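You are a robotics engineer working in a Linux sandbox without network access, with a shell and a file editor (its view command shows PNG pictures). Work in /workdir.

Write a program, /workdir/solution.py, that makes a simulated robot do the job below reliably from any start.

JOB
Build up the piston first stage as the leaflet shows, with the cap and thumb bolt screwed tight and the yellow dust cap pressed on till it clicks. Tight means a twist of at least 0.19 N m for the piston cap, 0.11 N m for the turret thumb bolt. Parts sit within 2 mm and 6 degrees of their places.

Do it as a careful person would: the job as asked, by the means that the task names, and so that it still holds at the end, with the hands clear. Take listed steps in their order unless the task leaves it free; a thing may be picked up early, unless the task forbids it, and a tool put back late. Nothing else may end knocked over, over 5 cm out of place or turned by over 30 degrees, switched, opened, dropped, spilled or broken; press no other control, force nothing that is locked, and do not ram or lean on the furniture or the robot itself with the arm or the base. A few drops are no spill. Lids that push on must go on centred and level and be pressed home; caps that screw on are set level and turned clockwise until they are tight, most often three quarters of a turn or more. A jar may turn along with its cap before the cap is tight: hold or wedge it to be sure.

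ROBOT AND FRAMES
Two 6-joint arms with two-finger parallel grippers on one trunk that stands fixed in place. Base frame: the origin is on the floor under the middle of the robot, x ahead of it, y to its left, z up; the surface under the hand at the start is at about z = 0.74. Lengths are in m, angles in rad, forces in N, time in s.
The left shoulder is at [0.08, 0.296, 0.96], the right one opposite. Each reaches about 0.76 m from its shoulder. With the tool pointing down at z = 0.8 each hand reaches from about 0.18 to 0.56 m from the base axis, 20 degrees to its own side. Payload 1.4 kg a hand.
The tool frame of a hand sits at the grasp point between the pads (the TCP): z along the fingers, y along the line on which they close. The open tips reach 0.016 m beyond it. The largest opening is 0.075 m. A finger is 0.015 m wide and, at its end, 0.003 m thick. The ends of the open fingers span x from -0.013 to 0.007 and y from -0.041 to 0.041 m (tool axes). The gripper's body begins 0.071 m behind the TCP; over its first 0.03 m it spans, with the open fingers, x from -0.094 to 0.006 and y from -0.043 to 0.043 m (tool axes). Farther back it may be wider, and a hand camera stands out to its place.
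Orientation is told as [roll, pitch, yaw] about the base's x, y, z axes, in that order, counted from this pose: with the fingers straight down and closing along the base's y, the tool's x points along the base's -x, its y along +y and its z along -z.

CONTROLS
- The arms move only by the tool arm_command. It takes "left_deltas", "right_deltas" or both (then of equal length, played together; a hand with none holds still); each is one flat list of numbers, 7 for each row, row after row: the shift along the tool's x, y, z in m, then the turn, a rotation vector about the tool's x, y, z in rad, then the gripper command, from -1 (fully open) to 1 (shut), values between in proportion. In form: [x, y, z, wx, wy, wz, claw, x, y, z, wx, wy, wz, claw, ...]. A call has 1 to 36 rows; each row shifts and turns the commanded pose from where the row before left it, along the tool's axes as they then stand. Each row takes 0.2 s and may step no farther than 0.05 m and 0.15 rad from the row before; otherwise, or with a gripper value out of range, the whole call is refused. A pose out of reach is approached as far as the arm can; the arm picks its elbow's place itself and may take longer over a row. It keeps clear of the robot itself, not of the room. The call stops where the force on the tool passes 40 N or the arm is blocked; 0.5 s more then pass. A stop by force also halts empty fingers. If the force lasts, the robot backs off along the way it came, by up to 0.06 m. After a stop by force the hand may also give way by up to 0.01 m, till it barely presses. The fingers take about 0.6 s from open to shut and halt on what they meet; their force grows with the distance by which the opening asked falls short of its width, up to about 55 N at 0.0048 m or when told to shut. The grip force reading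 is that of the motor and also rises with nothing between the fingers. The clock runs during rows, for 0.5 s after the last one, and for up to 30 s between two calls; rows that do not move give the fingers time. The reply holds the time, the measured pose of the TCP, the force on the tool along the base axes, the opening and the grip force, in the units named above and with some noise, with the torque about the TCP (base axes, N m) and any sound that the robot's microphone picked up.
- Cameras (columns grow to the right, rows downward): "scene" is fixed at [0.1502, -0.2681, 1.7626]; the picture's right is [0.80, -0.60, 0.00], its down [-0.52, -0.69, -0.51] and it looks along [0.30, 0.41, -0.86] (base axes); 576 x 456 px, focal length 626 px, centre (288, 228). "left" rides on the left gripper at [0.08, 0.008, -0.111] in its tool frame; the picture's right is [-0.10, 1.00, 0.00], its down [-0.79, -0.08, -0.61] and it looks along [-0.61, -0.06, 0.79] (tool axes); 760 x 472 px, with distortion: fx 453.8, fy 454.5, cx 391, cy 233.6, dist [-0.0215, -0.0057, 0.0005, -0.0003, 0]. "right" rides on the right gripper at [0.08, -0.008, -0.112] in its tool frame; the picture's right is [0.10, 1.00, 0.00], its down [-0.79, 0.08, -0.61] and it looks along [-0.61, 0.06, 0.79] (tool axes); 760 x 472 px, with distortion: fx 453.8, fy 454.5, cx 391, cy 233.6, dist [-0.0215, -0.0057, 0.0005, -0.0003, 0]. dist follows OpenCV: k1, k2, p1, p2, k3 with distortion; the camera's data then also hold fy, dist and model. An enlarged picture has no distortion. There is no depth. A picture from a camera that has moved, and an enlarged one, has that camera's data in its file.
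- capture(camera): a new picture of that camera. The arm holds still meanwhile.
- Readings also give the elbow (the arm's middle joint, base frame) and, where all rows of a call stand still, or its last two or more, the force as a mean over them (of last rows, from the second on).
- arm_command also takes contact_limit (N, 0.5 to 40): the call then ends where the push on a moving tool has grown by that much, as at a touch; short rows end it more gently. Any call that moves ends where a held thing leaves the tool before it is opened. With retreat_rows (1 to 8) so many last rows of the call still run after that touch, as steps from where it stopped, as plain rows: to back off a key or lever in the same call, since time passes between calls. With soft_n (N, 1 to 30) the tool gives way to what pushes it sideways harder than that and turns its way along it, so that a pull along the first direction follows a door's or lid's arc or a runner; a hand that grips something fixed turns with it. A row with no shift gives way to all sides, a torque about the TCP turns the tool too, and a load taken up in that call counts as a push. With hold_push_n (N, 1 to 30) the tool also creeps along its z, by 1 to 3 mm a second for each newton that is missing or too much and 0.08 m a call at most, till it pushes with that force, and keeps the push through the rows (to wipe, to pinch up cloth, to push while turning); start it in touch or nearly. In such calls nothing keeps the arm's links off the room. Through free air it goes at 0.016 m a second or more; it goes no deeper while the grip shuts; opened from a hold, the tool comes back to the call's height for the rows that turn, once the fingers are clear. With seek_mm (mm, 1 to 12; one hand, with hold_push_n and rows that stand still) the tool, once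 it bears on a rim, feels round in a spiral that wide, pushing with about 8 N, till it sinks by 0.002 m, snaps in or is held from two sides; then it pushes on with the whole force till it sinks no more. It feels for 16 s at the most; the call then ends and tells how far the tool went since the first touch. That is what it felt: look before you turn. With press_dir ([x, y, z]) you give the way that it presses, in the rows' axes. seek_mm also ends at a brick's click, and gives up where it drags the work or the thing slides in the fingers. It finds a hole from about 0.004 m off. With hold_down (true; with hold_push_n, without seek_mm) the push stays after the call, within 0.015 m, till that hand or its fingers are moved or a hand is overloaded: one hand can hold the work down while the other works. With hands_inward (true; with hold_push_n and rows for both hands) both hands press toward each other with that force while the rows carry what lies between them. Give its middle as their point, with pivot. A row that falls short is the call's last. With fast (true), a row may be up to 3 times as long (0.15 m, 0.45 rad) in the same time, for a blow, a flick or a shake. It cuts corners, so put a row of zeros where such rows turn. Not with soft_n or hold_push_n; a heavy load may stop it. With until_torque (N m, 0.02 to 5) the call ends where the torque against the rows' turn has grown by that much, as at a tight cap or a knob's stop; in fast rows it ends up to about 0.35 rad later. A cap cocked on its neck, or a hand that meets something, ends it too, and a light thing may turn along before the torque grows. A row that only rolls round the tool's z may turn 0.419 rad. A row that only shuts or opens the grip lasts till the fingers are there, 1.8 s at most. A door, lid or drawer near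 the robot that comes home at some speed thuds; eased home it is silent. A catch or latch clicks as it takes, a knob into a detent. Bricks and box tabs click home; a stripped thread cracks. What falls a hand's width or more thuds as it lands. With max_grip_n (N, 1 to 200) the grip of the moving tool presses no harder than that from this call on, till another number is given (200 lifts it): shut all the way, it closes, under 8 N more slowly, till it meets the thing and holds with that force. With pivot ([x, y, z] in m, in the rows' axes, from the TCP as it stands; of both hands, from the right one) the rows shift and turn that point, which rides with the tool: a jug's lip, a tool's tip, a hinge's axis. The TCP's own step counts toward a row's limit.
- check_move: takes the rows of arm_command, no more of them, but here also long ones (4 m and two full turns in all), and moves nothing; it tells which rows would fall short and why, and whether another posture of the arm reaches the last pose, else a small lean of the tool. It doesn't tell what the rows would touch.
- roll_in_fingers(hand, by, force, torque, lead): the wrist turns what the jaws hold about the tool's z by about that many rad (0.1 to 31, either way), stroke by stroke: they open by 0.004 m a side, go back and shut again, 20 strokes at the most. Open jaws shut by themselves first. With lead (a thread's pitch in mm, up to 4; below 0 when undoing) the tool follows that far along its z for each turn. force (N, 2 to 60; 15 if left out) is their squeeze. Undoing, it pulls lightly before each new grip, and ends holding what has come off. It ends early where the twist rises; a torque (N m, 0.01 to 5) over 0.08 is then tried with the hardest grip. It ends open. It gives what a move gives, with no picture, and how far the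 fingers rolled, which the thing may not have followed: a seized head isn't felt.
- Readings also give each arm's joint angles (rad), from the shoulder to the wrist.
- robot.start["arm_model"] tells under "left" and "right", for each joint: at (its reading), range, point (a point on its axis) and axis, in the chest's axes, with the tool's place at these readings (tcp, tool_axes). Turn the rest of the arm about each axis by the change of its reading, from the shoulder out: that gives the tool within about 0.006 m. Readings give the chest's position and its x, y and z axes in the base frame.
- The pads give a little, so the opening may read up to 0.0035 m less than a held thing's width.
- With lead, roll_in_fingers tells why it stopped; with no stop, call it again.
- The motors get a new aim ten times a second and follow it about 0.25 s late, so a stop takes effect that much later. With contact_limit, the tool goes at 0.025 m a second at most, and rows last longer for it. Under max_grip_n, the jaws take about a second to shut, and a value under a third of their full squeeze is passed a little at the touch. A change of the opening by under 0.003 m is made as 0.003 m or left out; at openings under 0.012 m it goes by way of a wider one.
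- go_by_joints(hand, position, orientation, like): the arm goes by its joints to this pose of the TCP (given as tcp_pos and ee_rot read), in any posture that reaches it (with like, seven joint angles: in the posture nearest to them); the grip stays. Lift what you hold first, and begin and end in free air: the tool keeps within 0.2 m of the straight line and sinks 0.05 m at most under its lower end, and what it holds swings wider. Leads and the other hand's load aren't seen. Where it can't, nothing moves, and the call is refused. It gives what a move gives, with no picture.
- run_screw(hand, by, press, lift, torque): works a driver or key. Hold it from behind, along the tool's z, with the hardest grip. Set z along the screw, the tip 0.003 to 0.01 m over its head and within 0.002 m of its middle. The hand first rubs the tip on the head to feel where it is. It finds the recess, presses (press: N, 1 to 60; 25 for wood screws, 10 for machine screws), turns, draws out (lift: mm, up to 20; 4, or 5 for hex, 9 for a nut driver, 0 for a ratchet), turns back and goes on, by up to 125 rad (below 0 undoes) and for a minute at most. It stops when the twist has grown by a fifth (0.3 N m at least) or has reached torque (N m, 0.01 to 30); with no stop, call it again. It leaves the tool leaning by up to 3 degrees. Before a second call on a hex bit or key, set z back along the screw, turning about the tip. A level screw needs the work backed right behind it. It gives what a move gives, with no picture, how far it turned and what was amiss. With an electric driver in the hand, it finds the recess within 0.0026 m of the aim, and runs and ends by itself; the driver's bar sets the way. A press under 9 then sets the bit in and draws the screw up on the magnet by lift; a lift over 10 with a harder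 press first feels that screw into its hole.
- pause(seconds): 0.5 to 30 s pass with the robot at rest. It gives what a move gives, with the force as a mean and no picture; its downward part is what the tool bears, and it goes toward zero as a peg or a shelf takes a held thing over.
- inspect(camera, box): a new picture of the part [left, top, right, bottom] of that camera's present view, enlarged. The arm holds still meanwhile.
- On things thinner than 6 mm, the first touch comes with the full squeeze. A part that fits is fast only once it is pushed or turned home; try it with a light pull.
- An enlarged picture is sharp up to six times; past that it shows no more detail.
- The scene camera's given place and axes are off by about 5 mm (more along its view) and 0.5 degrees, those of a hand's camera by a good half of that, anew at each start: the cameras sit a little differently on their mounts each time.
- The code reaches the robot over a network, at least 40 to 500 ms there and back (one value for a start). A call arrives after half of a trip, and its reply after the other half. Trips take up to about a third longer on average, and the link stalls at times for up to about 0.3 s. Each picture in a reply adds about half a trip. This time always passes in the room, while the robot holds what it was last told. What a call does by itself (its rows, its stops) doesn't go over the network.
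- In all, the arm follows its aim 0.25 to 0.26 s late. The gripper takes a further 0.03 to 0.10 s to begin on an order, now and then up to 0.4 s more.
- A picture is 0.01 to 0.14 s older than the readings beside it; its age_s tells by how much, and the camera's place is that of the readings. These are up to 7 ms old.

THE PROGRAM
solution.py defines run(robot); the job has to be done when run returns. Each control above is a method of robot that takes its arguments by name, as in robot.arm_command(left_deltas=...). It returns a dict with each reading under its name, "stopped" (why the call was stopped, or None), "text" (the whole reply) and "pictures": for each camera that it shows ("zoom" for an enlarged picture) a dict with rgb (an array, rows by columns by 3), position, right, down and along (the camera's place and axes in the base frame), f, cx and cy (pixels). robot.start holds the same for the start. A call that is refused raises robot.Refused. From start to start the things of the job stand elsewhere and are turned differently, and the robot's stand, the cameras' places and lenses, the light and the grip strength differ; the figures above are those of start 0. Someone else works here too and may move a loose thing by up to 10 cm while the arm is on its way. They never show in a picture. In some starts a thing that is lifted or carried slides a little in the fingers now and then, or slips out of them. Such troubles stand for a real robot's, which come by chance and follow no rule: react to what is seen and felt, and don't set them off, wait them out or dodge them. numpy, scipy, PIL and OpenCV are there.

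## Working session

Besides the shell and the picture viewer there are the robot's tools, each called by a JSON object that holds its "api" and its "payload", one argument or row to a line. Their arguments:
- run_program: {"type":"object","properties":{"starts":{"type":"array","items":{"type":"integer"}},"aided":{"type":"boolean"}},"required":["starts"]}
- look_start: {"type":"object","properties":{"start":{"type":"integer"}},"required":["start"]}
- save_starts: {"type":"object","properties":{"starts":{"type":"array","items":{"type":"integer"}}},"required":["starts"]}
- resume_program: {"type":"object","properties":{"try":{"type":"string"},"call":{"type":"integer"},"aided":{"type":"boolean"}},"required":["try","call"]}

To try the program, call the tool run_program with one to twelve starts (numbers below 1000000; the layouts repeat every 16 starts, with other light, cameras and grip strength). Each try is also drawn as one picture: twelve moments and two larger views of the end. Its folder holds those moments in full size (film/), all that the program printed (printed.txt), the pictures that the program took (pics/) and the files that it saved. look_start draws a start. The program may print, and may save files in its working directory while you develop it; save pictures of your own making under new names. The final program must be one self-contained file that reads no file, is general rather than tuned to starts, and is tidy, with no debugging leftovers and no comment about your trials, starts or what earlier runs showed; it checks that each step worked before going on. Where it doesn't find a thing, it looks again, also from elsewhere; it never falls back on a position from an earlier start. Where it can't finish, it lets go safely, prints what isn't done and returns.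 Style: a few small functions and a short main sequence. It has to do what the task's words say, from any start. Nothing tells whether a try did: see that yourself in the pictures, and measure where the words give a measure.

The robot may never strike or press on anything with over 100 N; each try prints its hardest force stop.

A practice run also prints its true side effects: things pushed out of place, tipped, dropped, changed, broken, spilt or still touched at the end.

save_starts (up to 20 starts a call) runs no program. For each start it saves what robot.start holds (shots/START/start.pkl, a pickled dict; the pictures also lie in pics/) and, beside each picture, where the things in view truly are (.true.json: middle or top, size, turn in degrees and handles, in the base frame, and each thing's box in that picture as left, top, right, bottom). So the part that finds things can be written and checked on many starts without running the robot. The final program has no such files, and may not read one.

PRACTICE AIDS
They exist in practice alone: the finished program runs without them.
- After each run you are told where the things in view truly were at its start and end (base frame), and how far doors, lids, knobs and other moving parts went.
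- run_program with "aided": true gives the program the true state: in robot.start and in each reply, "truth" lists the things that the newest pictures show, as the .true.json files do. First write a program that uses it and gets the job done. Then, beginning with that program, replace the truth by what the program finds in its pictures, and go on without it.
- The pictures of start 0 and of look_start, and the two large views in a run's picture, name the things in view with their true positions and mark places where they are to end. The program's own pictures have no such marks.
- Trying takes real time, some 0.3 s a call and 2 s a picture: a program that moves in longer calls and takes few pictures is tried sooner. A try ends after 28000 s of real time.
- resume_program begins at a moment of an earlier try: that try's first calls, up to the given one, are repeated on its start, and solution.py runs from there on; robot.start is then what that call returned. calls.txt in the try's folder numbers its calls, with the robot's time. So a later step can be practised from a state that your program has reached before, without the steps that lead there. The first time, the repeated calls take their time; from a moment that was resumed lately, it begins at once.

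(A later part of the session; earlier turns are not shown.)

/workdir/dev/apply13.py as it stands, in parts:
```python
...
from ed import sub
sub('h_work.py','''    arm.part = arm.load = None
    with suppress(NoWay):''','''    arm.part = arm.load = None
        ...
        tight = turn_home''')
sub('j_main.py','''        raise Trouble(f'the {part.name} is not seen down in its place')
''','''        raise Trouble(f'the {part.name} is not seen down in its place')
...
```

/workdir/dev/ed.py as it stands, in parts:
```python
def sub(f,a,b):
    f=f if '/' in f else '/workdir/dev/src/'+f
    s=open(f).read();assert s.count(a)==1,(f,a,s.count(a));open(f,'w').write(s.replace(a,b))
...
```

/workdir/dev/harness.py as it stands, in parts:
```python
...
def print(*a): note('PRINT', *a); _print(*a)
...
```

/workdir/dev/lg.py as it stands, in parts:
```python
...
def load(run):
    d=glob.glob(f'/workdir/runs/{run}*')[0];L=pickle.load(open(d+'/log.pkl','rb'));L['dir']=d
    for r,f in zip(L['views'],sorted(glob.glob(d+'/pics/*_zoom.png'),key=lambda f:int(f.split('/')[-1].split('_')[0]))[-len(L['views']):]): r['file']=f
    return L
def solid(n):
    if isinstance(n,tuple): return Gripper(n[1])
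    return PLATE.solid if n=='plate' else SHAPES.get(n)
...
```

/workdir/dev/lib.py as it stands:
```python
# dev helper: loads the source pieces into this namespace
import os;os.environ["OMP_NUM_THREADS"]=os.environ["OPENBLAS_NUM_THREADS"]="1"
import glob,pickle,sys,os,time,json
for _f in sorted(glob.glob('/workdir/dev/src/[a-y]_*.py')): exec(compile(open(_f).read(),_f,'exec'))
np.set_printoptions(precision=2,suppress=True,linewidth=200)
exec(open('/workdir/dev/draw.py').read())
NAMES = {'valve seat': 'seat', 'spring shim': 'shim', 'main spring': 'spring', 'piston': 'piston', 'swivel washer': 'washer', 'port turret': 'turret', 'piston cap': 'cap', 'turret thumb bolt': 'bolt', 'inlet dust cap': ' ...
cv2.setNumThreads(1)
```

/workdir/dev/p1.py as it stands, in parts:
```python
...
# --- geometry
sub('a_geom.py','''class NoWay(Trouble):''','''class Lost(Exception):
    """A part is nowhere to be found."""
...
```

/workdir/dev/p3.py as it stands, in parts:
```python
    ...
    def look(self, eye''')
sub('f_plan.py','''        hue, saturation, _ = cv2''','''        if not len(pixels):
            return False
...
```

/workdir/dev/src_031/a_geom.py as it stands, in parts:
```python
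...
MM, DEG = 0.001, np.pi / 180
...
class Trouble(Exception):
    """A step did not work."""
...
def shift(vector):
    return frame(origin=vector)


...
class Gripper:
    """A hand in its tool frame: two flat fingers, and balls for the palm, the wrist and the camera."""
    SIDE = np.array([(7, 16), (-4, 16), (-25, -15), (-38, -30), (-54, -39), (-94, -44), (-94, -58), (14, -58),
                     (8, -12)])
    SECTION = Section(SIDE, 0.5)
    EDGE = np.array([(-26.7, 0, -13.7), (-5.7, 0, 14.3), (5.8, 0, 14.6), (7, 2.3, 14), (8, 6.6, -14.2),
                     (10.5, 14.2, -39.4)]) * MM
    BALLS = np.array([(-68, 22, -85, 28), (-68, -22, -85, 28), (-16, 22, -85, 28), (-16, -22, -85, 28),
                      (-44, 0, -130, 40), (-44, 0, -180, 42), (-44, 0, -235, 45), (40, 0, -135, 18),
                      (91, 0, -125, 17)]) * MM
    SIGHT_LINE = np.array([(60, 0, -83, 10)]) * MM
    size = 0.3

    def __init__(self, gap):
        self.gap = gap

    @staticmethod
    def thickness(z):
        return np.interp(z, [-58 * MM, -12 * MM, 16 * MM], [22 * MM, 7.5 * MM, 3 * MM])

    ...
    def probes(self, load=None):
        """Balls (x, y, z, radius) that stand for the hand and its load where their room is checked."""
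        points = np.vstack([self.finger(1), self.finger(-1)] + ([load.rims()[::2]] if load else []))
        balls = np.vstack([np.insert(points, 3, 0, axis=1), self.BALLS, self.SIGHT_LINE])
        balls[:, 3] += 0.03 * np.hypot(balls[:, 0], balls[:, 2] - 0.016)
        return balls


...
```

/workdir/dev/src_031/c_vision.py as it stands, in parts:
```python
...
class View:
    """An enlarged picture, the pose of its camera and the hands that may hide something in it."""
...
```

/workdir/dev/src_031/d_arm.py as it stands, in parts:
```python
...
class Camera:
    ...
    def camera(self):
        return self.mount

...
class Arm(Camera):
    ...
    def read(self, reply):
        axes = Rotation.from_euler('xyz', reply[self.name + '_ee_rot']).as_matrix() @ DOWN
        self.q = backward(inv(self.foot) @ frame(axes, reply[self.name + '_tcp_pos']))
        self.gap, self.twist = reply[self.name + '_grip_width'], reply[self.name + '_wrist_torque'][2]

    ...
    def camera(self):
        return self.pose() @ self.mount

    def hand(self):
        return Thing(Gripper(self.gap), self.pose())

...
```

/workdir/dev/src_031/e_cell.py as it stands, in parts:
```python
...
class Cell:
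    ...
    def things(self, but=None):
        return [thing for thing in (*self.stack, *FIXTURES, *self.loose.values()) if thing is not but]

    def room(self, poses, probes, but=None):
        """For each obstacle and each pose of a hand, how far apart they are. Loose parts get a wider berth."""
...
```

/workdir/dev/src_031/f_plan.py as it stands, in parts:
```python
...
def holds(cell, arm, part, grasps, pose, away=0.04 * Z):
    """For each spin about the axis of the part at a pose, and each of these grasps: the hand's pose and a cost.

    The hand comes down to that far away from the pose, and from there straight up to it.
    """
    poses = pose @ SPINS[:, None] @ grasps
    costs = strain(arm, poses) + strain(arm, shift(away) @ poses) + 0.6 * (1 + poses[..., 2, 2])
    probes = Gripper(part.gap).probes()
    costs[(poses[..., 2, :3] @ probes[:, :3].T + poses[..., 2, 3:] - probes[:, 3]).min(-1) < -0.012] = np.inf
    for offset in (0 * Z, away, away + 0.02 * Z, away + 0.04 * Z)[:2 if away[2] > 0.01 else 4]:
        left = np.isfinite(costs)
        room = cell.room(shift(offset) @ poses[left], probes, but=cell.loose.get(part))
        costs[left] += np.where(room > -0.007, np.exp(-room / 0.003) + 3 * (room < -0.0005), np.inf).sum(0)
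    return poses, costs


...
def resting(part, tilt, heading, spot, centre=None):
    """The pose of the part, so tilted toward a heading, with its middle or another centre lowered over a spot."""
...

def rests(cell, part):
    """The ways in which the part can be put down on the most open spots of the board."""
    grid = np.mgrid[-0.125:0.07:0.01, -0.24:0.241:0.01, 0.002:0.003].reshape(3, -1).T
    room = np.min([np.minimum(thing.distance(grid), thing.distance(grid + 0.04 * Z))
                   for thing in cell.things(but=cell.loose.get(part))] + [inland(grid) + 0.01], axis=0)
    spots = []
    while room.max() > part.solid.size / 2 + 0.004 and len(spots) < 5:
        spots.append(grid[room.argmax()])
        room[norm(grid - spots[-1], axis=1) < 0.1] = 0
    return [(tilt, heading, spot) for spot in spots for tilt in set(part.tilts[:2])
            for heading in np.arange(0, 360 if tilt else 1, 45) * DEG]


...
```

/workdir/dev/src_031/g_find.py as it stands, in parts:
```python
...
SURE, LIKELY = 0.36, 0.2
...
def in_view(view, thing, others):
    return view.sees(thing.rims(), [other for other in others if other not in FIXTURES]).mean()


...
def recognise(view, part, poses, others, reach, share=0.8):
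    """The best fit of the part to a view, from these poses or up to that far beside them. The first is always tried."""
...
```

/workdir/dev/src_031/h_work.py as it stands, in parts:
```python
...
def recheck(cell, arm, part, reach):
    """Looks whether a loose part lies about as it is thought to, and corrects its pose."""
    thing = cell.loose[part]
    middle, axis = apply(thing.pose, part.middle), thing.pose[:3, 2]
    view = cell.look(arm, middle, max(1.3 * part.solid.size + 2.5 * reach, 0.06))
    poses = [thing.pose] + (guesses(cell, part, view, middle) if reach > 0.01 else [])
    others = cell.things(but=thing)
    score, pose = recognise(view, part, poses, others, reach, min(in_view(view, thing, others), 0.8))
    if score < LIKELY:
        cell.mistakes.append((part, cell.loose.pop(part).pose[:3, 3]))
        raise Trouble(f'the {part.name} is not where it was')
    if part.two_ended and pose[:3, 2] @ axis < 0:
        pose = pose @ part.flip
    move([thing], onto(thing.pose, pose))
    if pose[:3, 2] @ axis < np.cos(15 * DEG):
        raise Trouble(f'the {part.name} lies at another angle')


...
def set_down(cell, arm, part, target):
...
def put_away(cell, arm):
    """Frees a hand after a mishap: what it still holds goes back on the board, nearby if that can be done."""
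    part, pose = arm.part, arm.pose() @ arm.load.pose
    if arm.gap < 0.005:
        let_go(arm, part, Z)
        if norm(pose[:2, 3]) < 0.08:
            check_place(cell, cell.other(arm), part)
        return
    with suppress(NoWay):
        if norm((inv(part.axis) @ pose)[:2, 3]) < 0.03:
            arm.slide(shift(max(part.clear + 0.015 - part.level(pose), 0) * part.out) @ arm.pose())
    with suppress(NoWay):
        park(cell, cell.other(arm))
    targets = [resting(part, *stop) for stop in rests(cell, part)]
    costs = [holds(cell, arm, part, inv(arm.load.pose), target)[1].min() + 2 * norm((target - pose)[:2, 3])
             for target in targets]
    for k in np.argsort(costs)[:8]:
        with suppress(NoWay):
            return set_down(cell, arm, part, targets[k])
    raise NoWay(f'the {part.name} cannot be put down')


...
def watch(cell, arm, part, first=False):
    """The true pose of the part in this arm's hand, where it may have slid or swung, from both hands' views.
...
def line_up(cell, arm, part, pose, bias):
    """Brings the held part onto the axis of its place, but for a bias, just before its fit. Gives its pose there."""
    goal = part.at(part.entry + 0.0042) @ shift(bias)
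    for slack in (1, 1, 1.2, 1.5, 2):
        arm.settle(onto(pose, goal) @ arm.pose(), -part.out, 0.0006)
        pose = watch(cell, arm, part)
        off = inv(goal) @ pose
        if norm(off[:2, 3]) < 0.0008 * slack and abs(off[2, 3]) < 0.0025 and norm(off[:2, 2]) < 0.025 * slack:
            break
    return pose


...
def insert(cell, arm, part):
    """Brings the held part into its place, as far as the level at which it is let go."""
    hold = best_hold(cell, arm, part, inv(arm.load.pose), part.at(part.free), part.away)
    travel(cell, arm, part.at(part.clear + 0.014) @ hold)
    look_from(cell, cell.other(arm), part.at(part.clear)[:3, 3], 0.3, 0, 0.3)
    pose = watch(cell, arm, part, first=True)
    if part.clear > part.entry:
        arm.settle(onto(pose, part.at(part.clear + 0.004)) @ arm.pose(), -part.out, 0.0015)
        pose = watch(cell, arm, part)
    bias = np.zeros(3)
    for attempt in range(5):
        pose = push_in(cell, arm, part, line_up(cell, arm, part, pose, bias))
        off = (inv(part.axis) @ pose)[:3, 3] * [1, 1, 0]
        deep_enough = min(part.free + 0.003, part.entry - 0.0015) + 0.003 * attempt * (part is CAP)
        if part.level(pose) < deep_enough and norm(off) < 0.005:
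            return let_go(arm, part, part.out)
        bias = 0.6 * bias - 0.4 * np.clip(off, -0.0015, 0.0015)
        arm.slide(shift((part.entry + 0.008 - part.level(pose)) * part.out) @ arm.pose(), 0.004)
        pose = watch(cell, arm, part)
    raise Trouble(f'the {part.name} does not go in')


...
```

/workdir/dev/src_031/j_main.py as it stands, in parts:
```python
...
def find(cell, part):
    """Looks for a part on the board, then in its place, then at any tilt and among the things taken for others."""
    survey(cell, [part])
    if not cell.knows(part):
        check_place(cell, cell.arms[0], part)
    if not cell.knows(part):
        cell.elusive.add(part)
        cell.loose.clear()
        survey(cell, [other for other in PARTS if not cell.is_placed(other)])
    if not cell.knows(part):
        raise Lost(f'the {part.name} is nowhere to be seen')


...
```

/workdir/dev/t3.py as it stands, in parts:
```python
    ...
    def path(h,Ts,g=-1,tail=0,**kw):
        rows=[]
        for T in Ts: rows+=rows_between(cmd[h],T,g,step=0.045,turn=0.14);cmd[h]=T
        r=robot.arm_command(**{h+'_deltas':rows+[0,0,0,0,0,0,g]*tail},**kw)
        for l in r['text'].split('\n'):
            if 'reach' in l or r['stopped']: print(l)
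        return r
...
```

View /workdir/m.png

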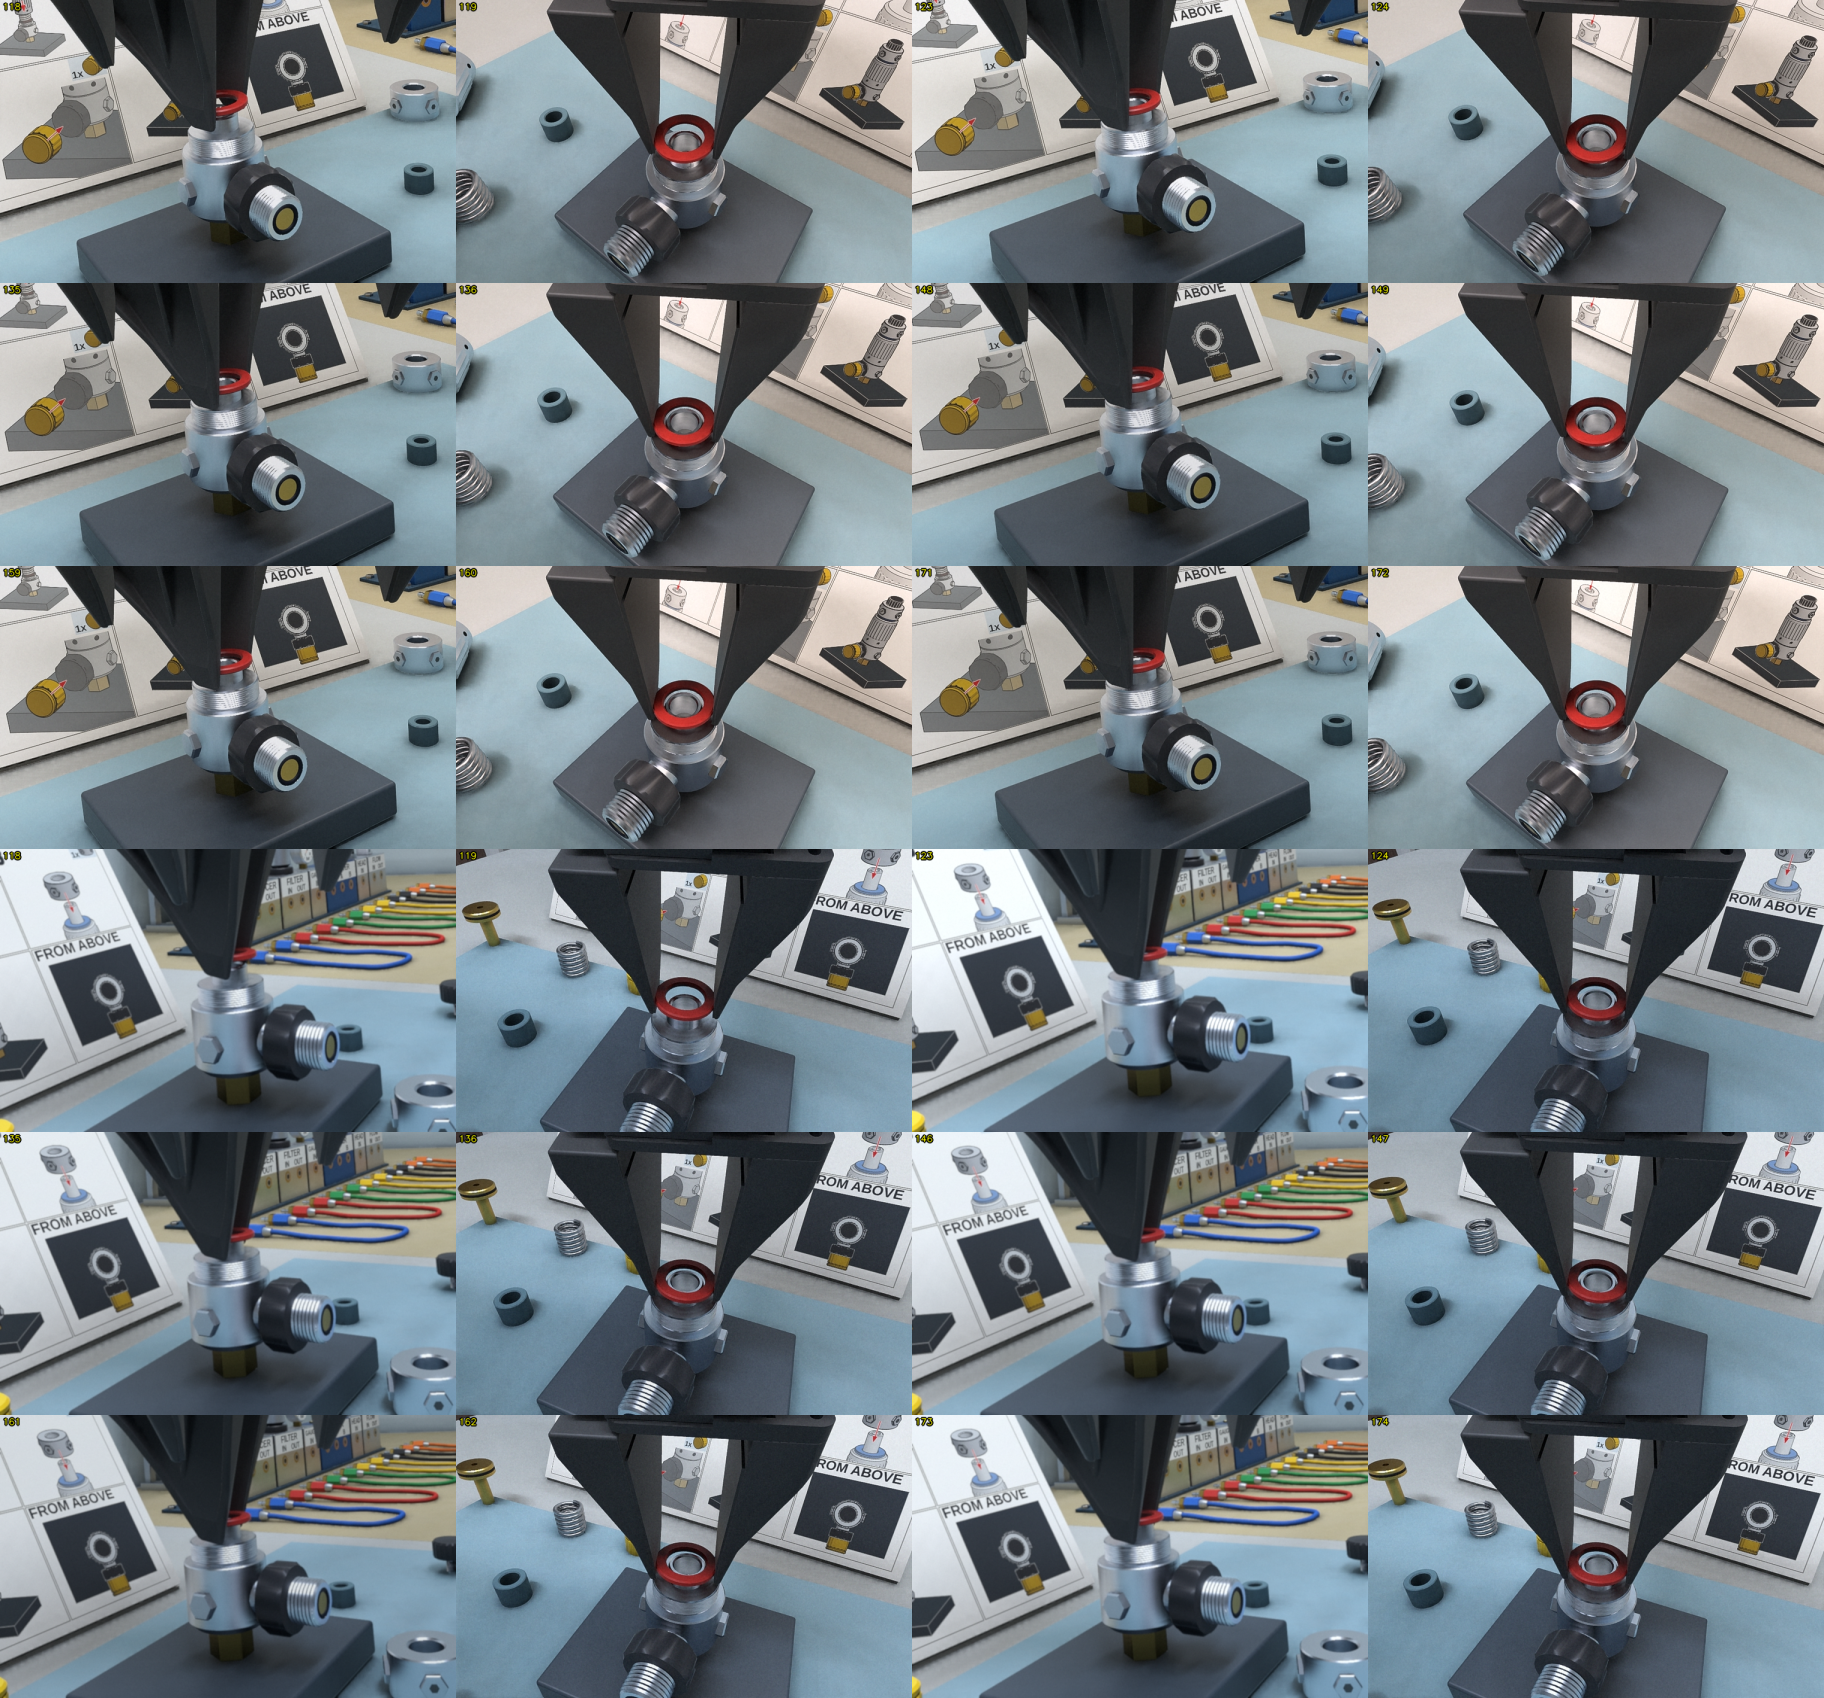

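```bash
cd /workdir; cat > dev/t90.py <<'E'
# mock run that prints how much of each part the hand's camera sees at the two rechecks
import sys;sys.path.insert(0,'/workdir/dev')
src=open('/workdir/dev/mock.py').read().split("if __name__")[0]
exec(src)
def rc(cell,arm,part,reach):
    thing=cell.loose[part];v=View({**arm.lens},arm.camera(),[a.hand() for a in cell.arms])
    OUT.append('(%.2f)'%in_view(v,thing,cell.things(but=thing)))
lib.recheck=rc
from multiprocessing import Pool
for l in Pool(2).imap(go,[int(a) for a in sys.argv[1:]] or range(16)): print(l)
E
nproc; time python3 dev/t90.py > /tmp/before.txt; cat /tmp/before.txt
```

```text
2
0 716s cap:l-90/1.7> (0.93) (1.00) sea:l-38/1.0 (1.00) (1.00) shi:l-23/0.5 (1.00) (1.00) spr:l-30/0.3 (1.00) (1.00) pis:l-30/0.2 (0.96) (1.00) cap:l-60/0.5 (1.00) (1.00) [l lean 38 stroke 105] was:l-30/0.5 (1.00) (1.00) tur:l-30/0.4 (1.00) (1.00) bol:l-38/0.4 (1.00) (1.00) [l lean 45 stroke 105] dus:r-52/2.1 (0.98) (1.00)
1 728s cap:l112/1.9> (1.00) (1.00) sea:r-15/0.3 (1.00) (1.00) shi:r-7/0.4 (1.00) (1.00) spr:r-0/0.1 (1.00) (1.00) pis:r15/0.1 (1.00) (1.00) cap:r45/0.4 (0.97) (1.00) [r lean 8 stroke 165] was:r-0/0.3 (1.00) (1.00) tur:r-7/0.2 (1.00) (1.00) bol:r-15/0.1 (1.00) (1.00) [r lean 8 stroke 165] dus:l-52/3.6> (0.99) (1.00) dus:l90/1.4 (1.00) (1.00)
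2 730s sea:l-23/0.4 (1.00) (1.00) shi:l-23/0.4 (1.00) (1.00) spr:r-15/0.1 (1.00) (1.00) pis:l128/3.6> (0.84) (1.00) pis:l-75/0.6 (1.00) (1.00) cap:l-75/0.6 (1.00) (1.00) [r lean 15 stroke 165] was:r-15/0.3 (1.00) (1.00) tur:r-15/0.3 (1.00) (1.00) bol:r-23/0.2 (1.00) (1.00) [r lean 23 stroke 105] dus:r-52/2.8> (0.98) (1.00) dus:r75/0.6 (1.00) (1.00)
3 747s cap:l52/3.1> (0.95) (0.94) sea:l-38/0.6 (1.00) (1.00) shi:l-30/0.5 (1.00) (1.00) spr:l-82/1.4 (1.00) (1.00) pis:l-30/0.3 (0.96) (1.00) cap:l-38/0.3 (0.88) (1.00) [l lean 38 stroke 90] was:l-38/0.6 (1.00) (0.96) tur:r-38/0.5 (1.00) (1.00) bol:l-38/0.4 (1.00) (1.00) [l lean 45 stroke 90] dus:r30/0.5 (1.00) (1.00)
4 728s cap:l90/1.7> (1.00) (1.00) sea:l-23/0.4 (1.00) (1.00) shi:l-23/0.4 (1.00) (1.00) spr:r-23/0.2 (1.00) (1.00) pis:l-23/0.1 (1.00) (1.00) cap:l-60/0.5 (1.00) (1.00) [r lean 15 stroke 165] was:r-15/0.3 (1.00) (1.00) tur:l-23/0.3 (1.00) (1.00) bol:l-30/0.3 (1.00) (1.00) [r lean 23 stroke 105] dus:l-52/2.6> (0.99) (1.00) dus:l75/0.6 (1.00) (1.00)
5 720s cap:l90/1.7> (1.00) (1.00) sea:l-0/0.2 (1.00) (1.00) shi:l-0/0.3 (1.00) (1.00) spr:l-7/0.1 (1.00) (1.00) pis:l-15/0.1 (1.00) (1.00) cap:l45/0.4 (0.83) (1.00) [l lean 8 stroke 165] was:l-15/0.3 (1.00) (1.00) tur:l-15/0.3 (1.00) (1.00) bol:l-30/0.3 (1.00) (1.00) [l lean 23 stroke 120] dus:r-52/2.6> (0.98) (1.00) dus:r75/0.6 (1.00) (1.00)
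6 706s cap:l-112/1.9> (0.93) (0.94) sea:l-38/0.5 (1.00) (1.00) shi:l-30/0.5 (1.00) (1.00) spr:l-82/1.1 (1.00) (1.00) pis:l-30/0.2 (0.96) (1.00) cap:r60/0.5 (0.84) (1.00) [r lean 30 stroke 120] was:r-23/0.4 (1.00) (1.00) tur:r-23/0.4 (1.00) (1.00) bol:r-30/0.3 (1.00) (1.00) [r lean 45 stroke 120] dus:r30/0.5 (1.00) (1.00)
7 691s sea:l-30/0.4 (1.00) (1.00) shi:r-15/0.4 (1.00) (1.00) spr:l-30/0.2 (1.00) (1.00) pis:l-30/0.2 (0.96) (1.00) cap:l-68/0.5 (1.00) (1.00) [r lean 8 stroke 165] was:r-15/0.3 (1.00) (1.00) tur:r-23/0.4 (1.00) (1.00) bol:r-15/0.2 (1.00) (1.00) [r lean 23 stroke 120] dus:r-52/2.8> (0.98) (1.00) dus:r75/0.6 (1.00) (1.00)
8 718s cap:l-60/1.7> (1.00) (1.00) sea:r-23/0.4 (1.00) (1.00) shi:r-15/0.4 (1.00) (1.00) spr:l-30/0.3 (0.82) (0.51) pis:l-30/0.2 (0.96) (1.00) cap:r-15/0.1 (1.00) (1.00) [r lean 8 stroke 165] was:r-15/0.3 (1.00) (1.00) tur:r-15/0.3 (1.00) (1.00) bol:r-15/0.2 (1.00) (1.00) [r lean 23 stroke 120] dus:r-52/2.6> (1.00) (1.00) dus:r75/0.6 (1.00) (1.00)
9 698s sea:l-23/0.4 (1.00) (1.00) shi:l-23/0.5 (1.00) (1.00) spr:l-30/0.3 (0.93) (0.84) pis:l-30/0.2 (0.94) (1.00) cap:l60/0.6 (0.84) (1.00) [l lean 38 stroke 105] was:l-30/0.5 (1.00) (1.00) tur:r-45/0.6 (0.96) (1.00) bol:l-38/0.4 (1.00) (1.00) [l lean 45 stroke 105] dus:r-52/2.1 (0.98) (1.00)
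10 714s cap:l-90/1.7> (0.92) (1.00) sea:r15/3.1 (1.00) (1.00) shi:r-23/0.5 (1.00) (1.00) spr:r-0/0.1 (1.00) (1.00) pis:r-7/0.1 (1.00) (1.00) cap:l-60/0.5 (1.00) (1.00) [r lean 8 stroke 165] was:r-0/0.3 (1.00) (1.00) tur:r7/0.3 (1.00) (1.00) bol:r-15/0.1 (1.00) (1.00) [r lean 8 stroke 165] dus:r-52/3.6> (0.96) (1.00) dus:r90/1.6 (1.00) (1.00)
11 725s cap:l90/1.7> (1.00) (1.00) sea:l-38/0.5 (1.00) (1.00) shi:l-38/0.6 (1.00) (1.00) spr:l-38/0.6 (0.48) (0.27) pis:l-38/0.3 (0.80) (1.00) cap:l-60/0.5 (1.00) (1.00) [r lean 38 stroke 90] was:r-30/0.6 (1.00) (1.00) tur:r-38/0.5 (1.00) (1.00) bol:r-38/0.4 (1.00) (1.00) [r lean 45 stroke 90] dus:r30/0.5 (1.00) (1.00)
12 705s sea:r-0/0.2 (1.00) (1.00) shi:r-0/0.3 (1.00) (1.00) spr:r-0/0.1 (1.00) (1.00) pis:l-23/0.1 (1.00) (1.00) cap:l-82/0.6 (1.00) (1.00) [r lean 8 stroke 165] was:r-0/0.3 (1.00) (1.00) tur:r-7/0.5 (1.00) (1.00) bol:r-15/0.1 (1.00) (1.00) [r lean 8 stroke 165] dus:l-52/3.6> (0.97) (1.00) dus:l90/1.4 (1.00) (1.00)
13 742s cap:l-90/1.7> (0.95) (1.00) sea:l-15/0.3 (1.00) (1.00) shi:l-15/0.4 (1.00) (1.00) spr:l-15/0.1 (0.98) (0.86) pis:l-15/0.1 (1.00) (1.00) cap:l-60/0.5 (1.00) (1.00) [l lean 15 stroke 135] was:l-15/0.4 (1.00) (1.00) tur:r30/0.4 (1.00) (1.00) bol:l-23/0.2 (1.00) (1.00) [l lean 23 stroke 105] dus:r-52/2.6> (1.00) (1.00) dus:r75/0.6 (1.00) (1.00)
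14 684s sea:r-0/0.2 (1.00) (1.00) shi:r-0/0.3 (1.00) (1.00) spr:r-7/0.1 (1.00) (1.00) pis:r-7/0.1 (1.00) (1.00) cap:r60/0.7 (0.98) (1.00) [r lean 8 stroke 165] was:r-0/0.3 (1.00) (1.00) tur:r-7/0.2 (1.00) (1.00) bol:l-30/0.3 (1.00) (1.00) [r lean 8 stroke 165] dus:r52/11.4> (1.00) (1.00) dus:l90/1.4 (1.00) (1.00)
15 681s sea:r-23/0.4 (1.00) (1.00) shi:l-30/0.5 (1.00) (1.00) spr:r-23/0.2 (1.00) (1.00) pis:l-30/0.2 (0.96) (1.00) cap:l52/0.6 (0.84) (1.00) [r lean 30 stroke 120] was:r-23/0.4 (1.00) (1.00) tur:r-23/0.4 (1.00) (1.00) bol:r-30/0.3 (1.00) (1.00) [r lean 45 stroke 120] dus:r30/0.6 (1.00) (1.00)
real	1m59.236s
user	3m47.485s
sys	0m0.760s
```

```bash
cd /workdir; cat > dev/apply14.py <<'E'
import sys; sys.path.insert(0,'/workdir/dev')
from ed import sub
# a free line of sight is preferred
sub('a_geom.py','''    SIGHT_LINE = np.array([(60, 0, -83, 10)]) * MM
''','''    SIGHT_LINE = np.linspace((16, 0, -18, 3), (60, 0, -83, 10), 6) * MM
''')
sub('a_geom.py','self.BALLS, self.SIGHT_LINE])','self.BALLS, self.SIGHT_LINE[-1]])')
sub('f_plan.py','''    The hand comes down to that far away from the pose, and from there straight up to it.
''','''    The hand comes down to that far away from the pose, and from there straight up to it. Its camera should see the part.
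''')
sub('f_plan.py','''np.inf).sum(0)
    return poses, costs''','''np.inf).sum(0)
    costs[left] += 0.7 * (cell.room(poses[left], Gripper.SIGHT_LINE, but=cell.loose.get(part)).min(0) < 0)
    return poses, costs''')
sub('f_plan.py','''def rests(cell, part):
    """The ways in which the part can be put down on the most open spots of the board."""''','''def rests(cell, part, tipped=0):
    """The ways in which the part can be put down on the most open spots of the board, tipped by that angle."""''')
sub('f_plan.py','for tilt in set(part.tilts[:2])\n','for tilt in set(part.tilts[:2] + tipped)\n')
# hidden is not missing
sub('h_work.py','''    """Looks whether a loose part lies about as it is thought to, and corrects its pose."""''',
'''    """Looks whether a loose part lies about as it is thought to, and corrects its pose.

    Where other things hide most of it a close look is left out, and a miss is not held against the place.
    """''')
sub('h_work.py','''    score, pose = recognise(view, part, poses, others, reach, min(in_view(view, thing, others), 0.8))
    if score < LIKELY:
        cell.mistakes.append((part, cell.loose.pop(part).pose[:3, 3]))
''','''    share = in_view(view, thing, others)
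    if share < 0.5 and reach < 0.01:
        return
    score, pose = recognise(view, part, poses, others, reach, min(share, 0.8))
    if score < LIKELY:
        del cell.loose[part]
        if share > 0.6:
            cell.mistakes.append((part, thing.pose[:3, 3]))
''')
sub('j_main.py','''        cell.loose.clear()
''','''        cell.loose.clear()
        cell.mistakes.clear()
''')
# a part that has swung in the fingers can still be put down
sub('h_work.py','''    """Frees a hand after a mishap: what it still holds goes back on the board, nearby if that can be done."""''',
'''    """Frees a hand after a mishap: what it still holds goes back on the board, level and nearby if that can be done."""''')
sub('h_work.py','''    targets = [resting(part, *stop) for stop in rests(cell, part)]
    costs = [holds(cell, arm, part, inv(arm.load.pose), target)[1].min() + 2 * norm((target - pose)[:2, 3])
             for target in targets]
    for k in np.argsort(costs)[:8]:
        with suppress(NoWay):
            return set_down(cell, arm, part, targets[k])
''','''    targets = [(tipped, shift(0.008 * tipped * Z) @ resting(part, *stop))
               for tipped in (0, 0.25, 0.5, 0.8, 1.2) for stop in rests(cell, part, tipped)]
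    costs = [holds(cell, arm, part, inv(arm.load.pose), target)[1].min() + 2 * norm((target - pose)[:2, 3])
             + 20 * tipped for tipped, target in targets]
    for k in np.argsort(costs)[:16]:
        with suppress(NoWay):
            return set_down(cell, arm, part, targets[k][1])
''')
# a flat ring tips up on the side on which it has caught
sub('h_work.py','''    """Brings the held part into its place, as far as the level at which it is let go."""''',
'''    """Brings the held part into its place, as far as the level at which it is let go.

    After a miss it is aimed against its offset, and a flat ring also toward the side that caught and tipped up.
    """''')
sub('h_work.py','''    bias = np.zeros(3)
''','''    bias, held_axis = np.zeros(3), arm.load.pose[:3, 2]
''')
sub('h_work.py','''        bias = 0.6 * bias - 0.4 * np.clip(off, -0.0015, 0.0015)
''','''        tipping = 0.008 * (part.solid.height < 0.005) * pose[:3, 2] * [1, 1, 0]
        bias = 0.6 * bias - 0.4 * np.clip(off + tipping, -0.0015, 0.0015)
''')
sub('h_work.py','''        pose = watch(cell, arm, part)
    raise Trouble(f'the {part.name} does not go in')''','''        pose = watch(cell, arm, part)
        if arm.load.pose[:3, 2] @ held_axis < np.cos(30 * DEG):
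            break
    raise Trouble(f'the {part.name} does not go in')''')
E
python3 dev/apply14.py && dev/build.sh final && python3 dev/lint.py | tail -2; sed -n 1,12p dev/lib.py; time python3 dev/t90.py > /tmp/after.txt; python3 - <<'E'
for a,b in zip(open('/tmp/before.txt'),open('/tmp/after.txt')):
    if a!=b:
        print('-',a.strip());print('+',b.strip())
E
```

```text
1628 solution.py
unused globals ['run']
long [(923, 121)]
# dev helper: loads the source pieces into this namespace
import os;os.environ["OMP_NUM_THREADS"]=os.environ["OPENBLAS_NUM_THREADS"]="1"
import glob,pickle,sys,os,time,json
for _f in sorted(glob.glob('/workdir/dev/src/[a-y]_*.py')): exec(compile(open(_f).read(),_f,'exec'))
np.set_printoptions(precision=2,suppress=True,linewidth=200)
exec(open('/workdir/dev/draw.py').read())
NAMES = {'valve seat': 'seat', 'spring shim': 'shim', 'main spring': 'spring', 'piston': 'piston', 'swivel washer': 'washer', 'port turret': 'turret', 'piston cap': 'cap', 'turret thumb bolt': 'bolt', 'inlet dust cap': 'dust', 'first stage body': 'body'}
cv2.setNumThreads(1)
- 1 728s cap:l112/1.9> (1.00) (1.00) sea:r-15/0.3 (1.00) (1.00) shi:r-7/0.4 (1.00) (1.00) spr:r-0/0.1 (1.00) (1.00) pis:r15/0.1 (1.00) (1.00) cap:r45/0.4 (0.97) (1.00) [r lean 8 stroke 165] was:r-0/0.3 (1.00) (1.00) tur:r-7/0.2 (1.00) (1.00) bol:r-15/0.1 (1.00) (1.00) [r lean 8 stroke 165] dus:l-52/3.6> (0.99) (1.00) dus:l90/1.4 (1.00) (1.00)
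+ 1 729s cap:l112/1.9> (1.00) (1.00) sea:r-15/0.3 (1.00) (1.00) shi:r-7/0.4 (1.00) (1.00) spr:r-0/0.1 (1.00) (1.00) pis:r15/0.1 (1.00) (1.00) cap:r45/0.4 (0.97) (1.00) [r lean 8 stroke 165] was:r-0/0.3 (1.00) (1.00) tur:r-7/0.2 (1.00) (1.00) bol:r-15/0.1 (1.00) (1.00) [r lean 8 stroke 165] dus:l-52/3.6> (0.99) (1.00) dus:l90/1.4 (1.00) (1.00)
- 2 730s sea:l-23/0.4 (1.00) (1.00) shi:l-23/0.4 (1.00) (1.00) spr:r-15/0.1 (1.00) (1.00) pis:l128/3.6> (0.84) (1.00) pis:l-75/0.6 (1.00) (1.00) cap:l-75/0.6 (1.00) (1.00) [r lean 15 stroke 165] was:r-15/0.3 (1.00) (1.00) tur:r-15/0.3 (1.00) (1.00) bol:r-23/0.2 (1.00) (1.00) [r lean 23 stroke 105] dus:r-52/2.8> (0.98) (1.00) dus:r75/0.6 (1.00) (1.00)
+ 2 733s sea:l-23/0.4 (1.00) (1.00) shi:l-23/0.4 (1.00) (1.00) spr:r-15/0.1 (1.00) (1.00) pis:l128/3.6> (0.84) (1.00) pis:l-75/0.6 (1.00) (1.00) cap:l-75/0.6 (1.00) (1.00) [r lean 15 stroke 135] was:r-15/0.3 (1.00) (1.00) tur:r-15/0.3 (1.00) (1.00) bol:r-23/0.2 (1.00) (1.00) [r lean 23 stroke 105] dus:r-52/2.8> (0.98) (1.00) dus:r75/0.6 (1.00) (1.00)
- 4 728s cap:l90/1.7> (1.00) (1.00) sea:l-23/0.4 (1.00) (1.00) shi:l-23/0.4 (1.00) (1.00) spr:r-23/0.2 (1.00) (1.00) pis:l-23/0.1 (1.00) (1.00) cap:l-60/0.5 (1.00) (1.00) [r lean 15 stroke 165] was:r-15/0.3 (1.00) (1.00) tur:l-23/0.3 (1.00) (1.00) bol:l-30/0.3 (1.00) (1.00) [r lean 23 stroke 105] dus:l-52/2.6> (0.99) (1.00) dus:l75/0.6 (1.00) (1.00)
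+ 4 731s cap:l90/1.7> (1.00) (1.00) sea:l-23/0.4 (1.00) (1.00) shi:l-23/0.4 (1.00) (1.00) spr:r-23/0.2 (1.00) (1.00) pis:l-23/0.1 (1.00) (1.00) cap:l-60/0.5 (1.00) (1.00) [r lean 15 stroke 135] was:r-15/0.3 (1.00) (1.00) tur:l-23/0.3 (1.00) (1.00) bol:l-30/0.3 (1.00) (1.00) [r lean 23 stroke 105] dus:l-52/2.6> (0.99) (1.00) dus:l75/0.6 (1.00) (1.00)
- 5 720s cap:l90/1.7> (1.00) (1.00) sea:l-0/0.2 (1.00) (1.00) shi:l-0/0.3 (1.00) (1.00) spr:l-7/0.1 (1.00) (1.00) pis:l-15/0.1 (1.00) (1.00) cap:l45/0.4 (0.83) (1.00) [l lean 8 stroke 165] was:l-15/0.3 (1.00) (1.00) tur:l-15/0.3 (1.00) (1.00) bol:l-30/0.3 (1.00) (1.00) [l lean 23 stroke 120] dus:r-52/2.6> (0.98) (1.00) dus:r75/0.6 (1.00) (1.00)
+ 5 719s cap:l90/1.7> (1.00) (1.00) sea:l-0/0.2 (1.00) (1.00) shi:l-0/0.3 (1.00) (1.00) spr:l-7/0.1 (1.00) (1.00) pis:l-15/0.1 (1.00) (1.00) cap:l45/0.4 (0.83) (1.00) [l lean 8 stroke 165] was:l-15/0.3 (1.00) (1.00) tur:l-15/0.3 (1.00) (1.00) bol:l-30/0.3 (1.00) (1.00) [l lean 23 stroke 120] dus:r-52/2.6> (0.98) (1.00) dus:r75/0.6 (1.00) (1.00)
- 8 718s cap:l-60/1.7> (1.00) (1.00) sea:r-23/0.4 (1.00) (1.00) shi:r-15/0.4 (1.00) (1.00) spr:l-30/0.3 (0.82) (0.51) pis:l-30/0.2 (0.96) (1.00) cap:r-15/0.1 (1.00) (1.00) [r lean 8 stroke 165] was:r-15/0.3 (1.00) (1.00) tur:r-15/0.3 (1.00) (1.00) bol:r-15/0.2 (1.00) (1.00) [r lean 23 stroke 120] dus:r-52/2.6> (1.00) (1.00) dus:r75/0.6 (1.00) (1.00)
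+ 8 718s cap:l-60/1.7> (1.00) (1.00) sea:r-23/0.4 (1.00) (1.00) shi:r-15/0.4 (1.00) (1.00) spr:l-30/0.3 (1.00) (1.00) pis:l-30/0.2 (0.96) (1.00) cap:r-15/0.1 (1.00) (1.00) [r lean 8 stroke 165] was:r-15/0.3 (1.00) (1.00) tur:r-15/0.3 (1.00) (1.00) bol:r-15/0.2 (1.00) (1.00) [r lean 23 stroke 120] dus:r-52/2.6> (1.00) (1.00) dus:r75/0.6 (1.00) (1.00)
- 11 725s cap:l90/1.7> (1.00) (1.00) sea:l-38/0.5 (1.00) (1.00) shi:l-38/0.6 (1.00) (1.00) spr:l-38/0.6 (0.48) (0.27) pis:l-38/0.3 (0.80) (1.00) cap:l-60/0.5 (1.00) (1.00) [r lean 38 stroke 90] was:r-30/0.6 (1.00) (1.00) tur:r-38/0.5 (1.00) (1.00) bol:r-38/0.4 (1.00) (1.00) [r lean 45 stroke 90] dus:r30/0.5 (1.00) (1.00)
+ 11 725s cap:l90/1.7> (1.00) (1.00) sea:l-38/0.5 (1.00) (1.00) shi:l-38/0.6 (1.00) (1.00) spr:l-38/1.3 (0.48) (0.27) pis:l-38/0.3 (0.80) (1.00) cap:l-60/0.5 (1.00) (1.00) [r lean 38 stroke 90] was:r-30/0.6 (1.00) (1.00) tur:r-38/0.5 (1.00) (1.00) bol:r-38/0.4 (1.00) (1.00) [r lean 45 stroke 90] dus:r30/0.5 (1.00) (1.00)
- 14 684s sea:r-0/0.2 (1.00) (1.00) shi:r-0/0.3 (1.00) (1.00) spr:r-7/0.1 (1.00) (1.00) pis:r-7/0.1 (1.00) (1.00) cap:r60/0.7 (0.98) (1.00) [r lean 8 stroke 165] was:r-0/0.3 (1.00) (1.00) tur:r-7/0.2 (1.00) (1.00) bol:l-30/0.3 (1.00) (1.00) [r lean 8 stroke 165] dus:r52/11.4> (1.00) (1.00) dus:l90/1.4 (1.00) (1.00)
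+ 14 683s sea:r-0/0.2 (1.00) (1.00) shi:r-0/0.3 (1.00) (1.00) spr:r-7/0.1 (1.00) (1.00) pis:r-7/0.1 (1.00) (1.00) cap:r60/0.7 (0.98) (1.00) [r lean 8 stroke 165] was:r-0/0.3 (1.00) (1.00) tur:r-7/0.2 (1.00) (1.00) bol:l-30/0.3 (1.00) (1.00) [r lean 8 stroke 165] dus:r52/11.4> (1.00) (1.00) dus:l90/1.4 (1.00) (1.00)
real	2m2.086s
user	3m54.347s
sys	0m0.639s
```

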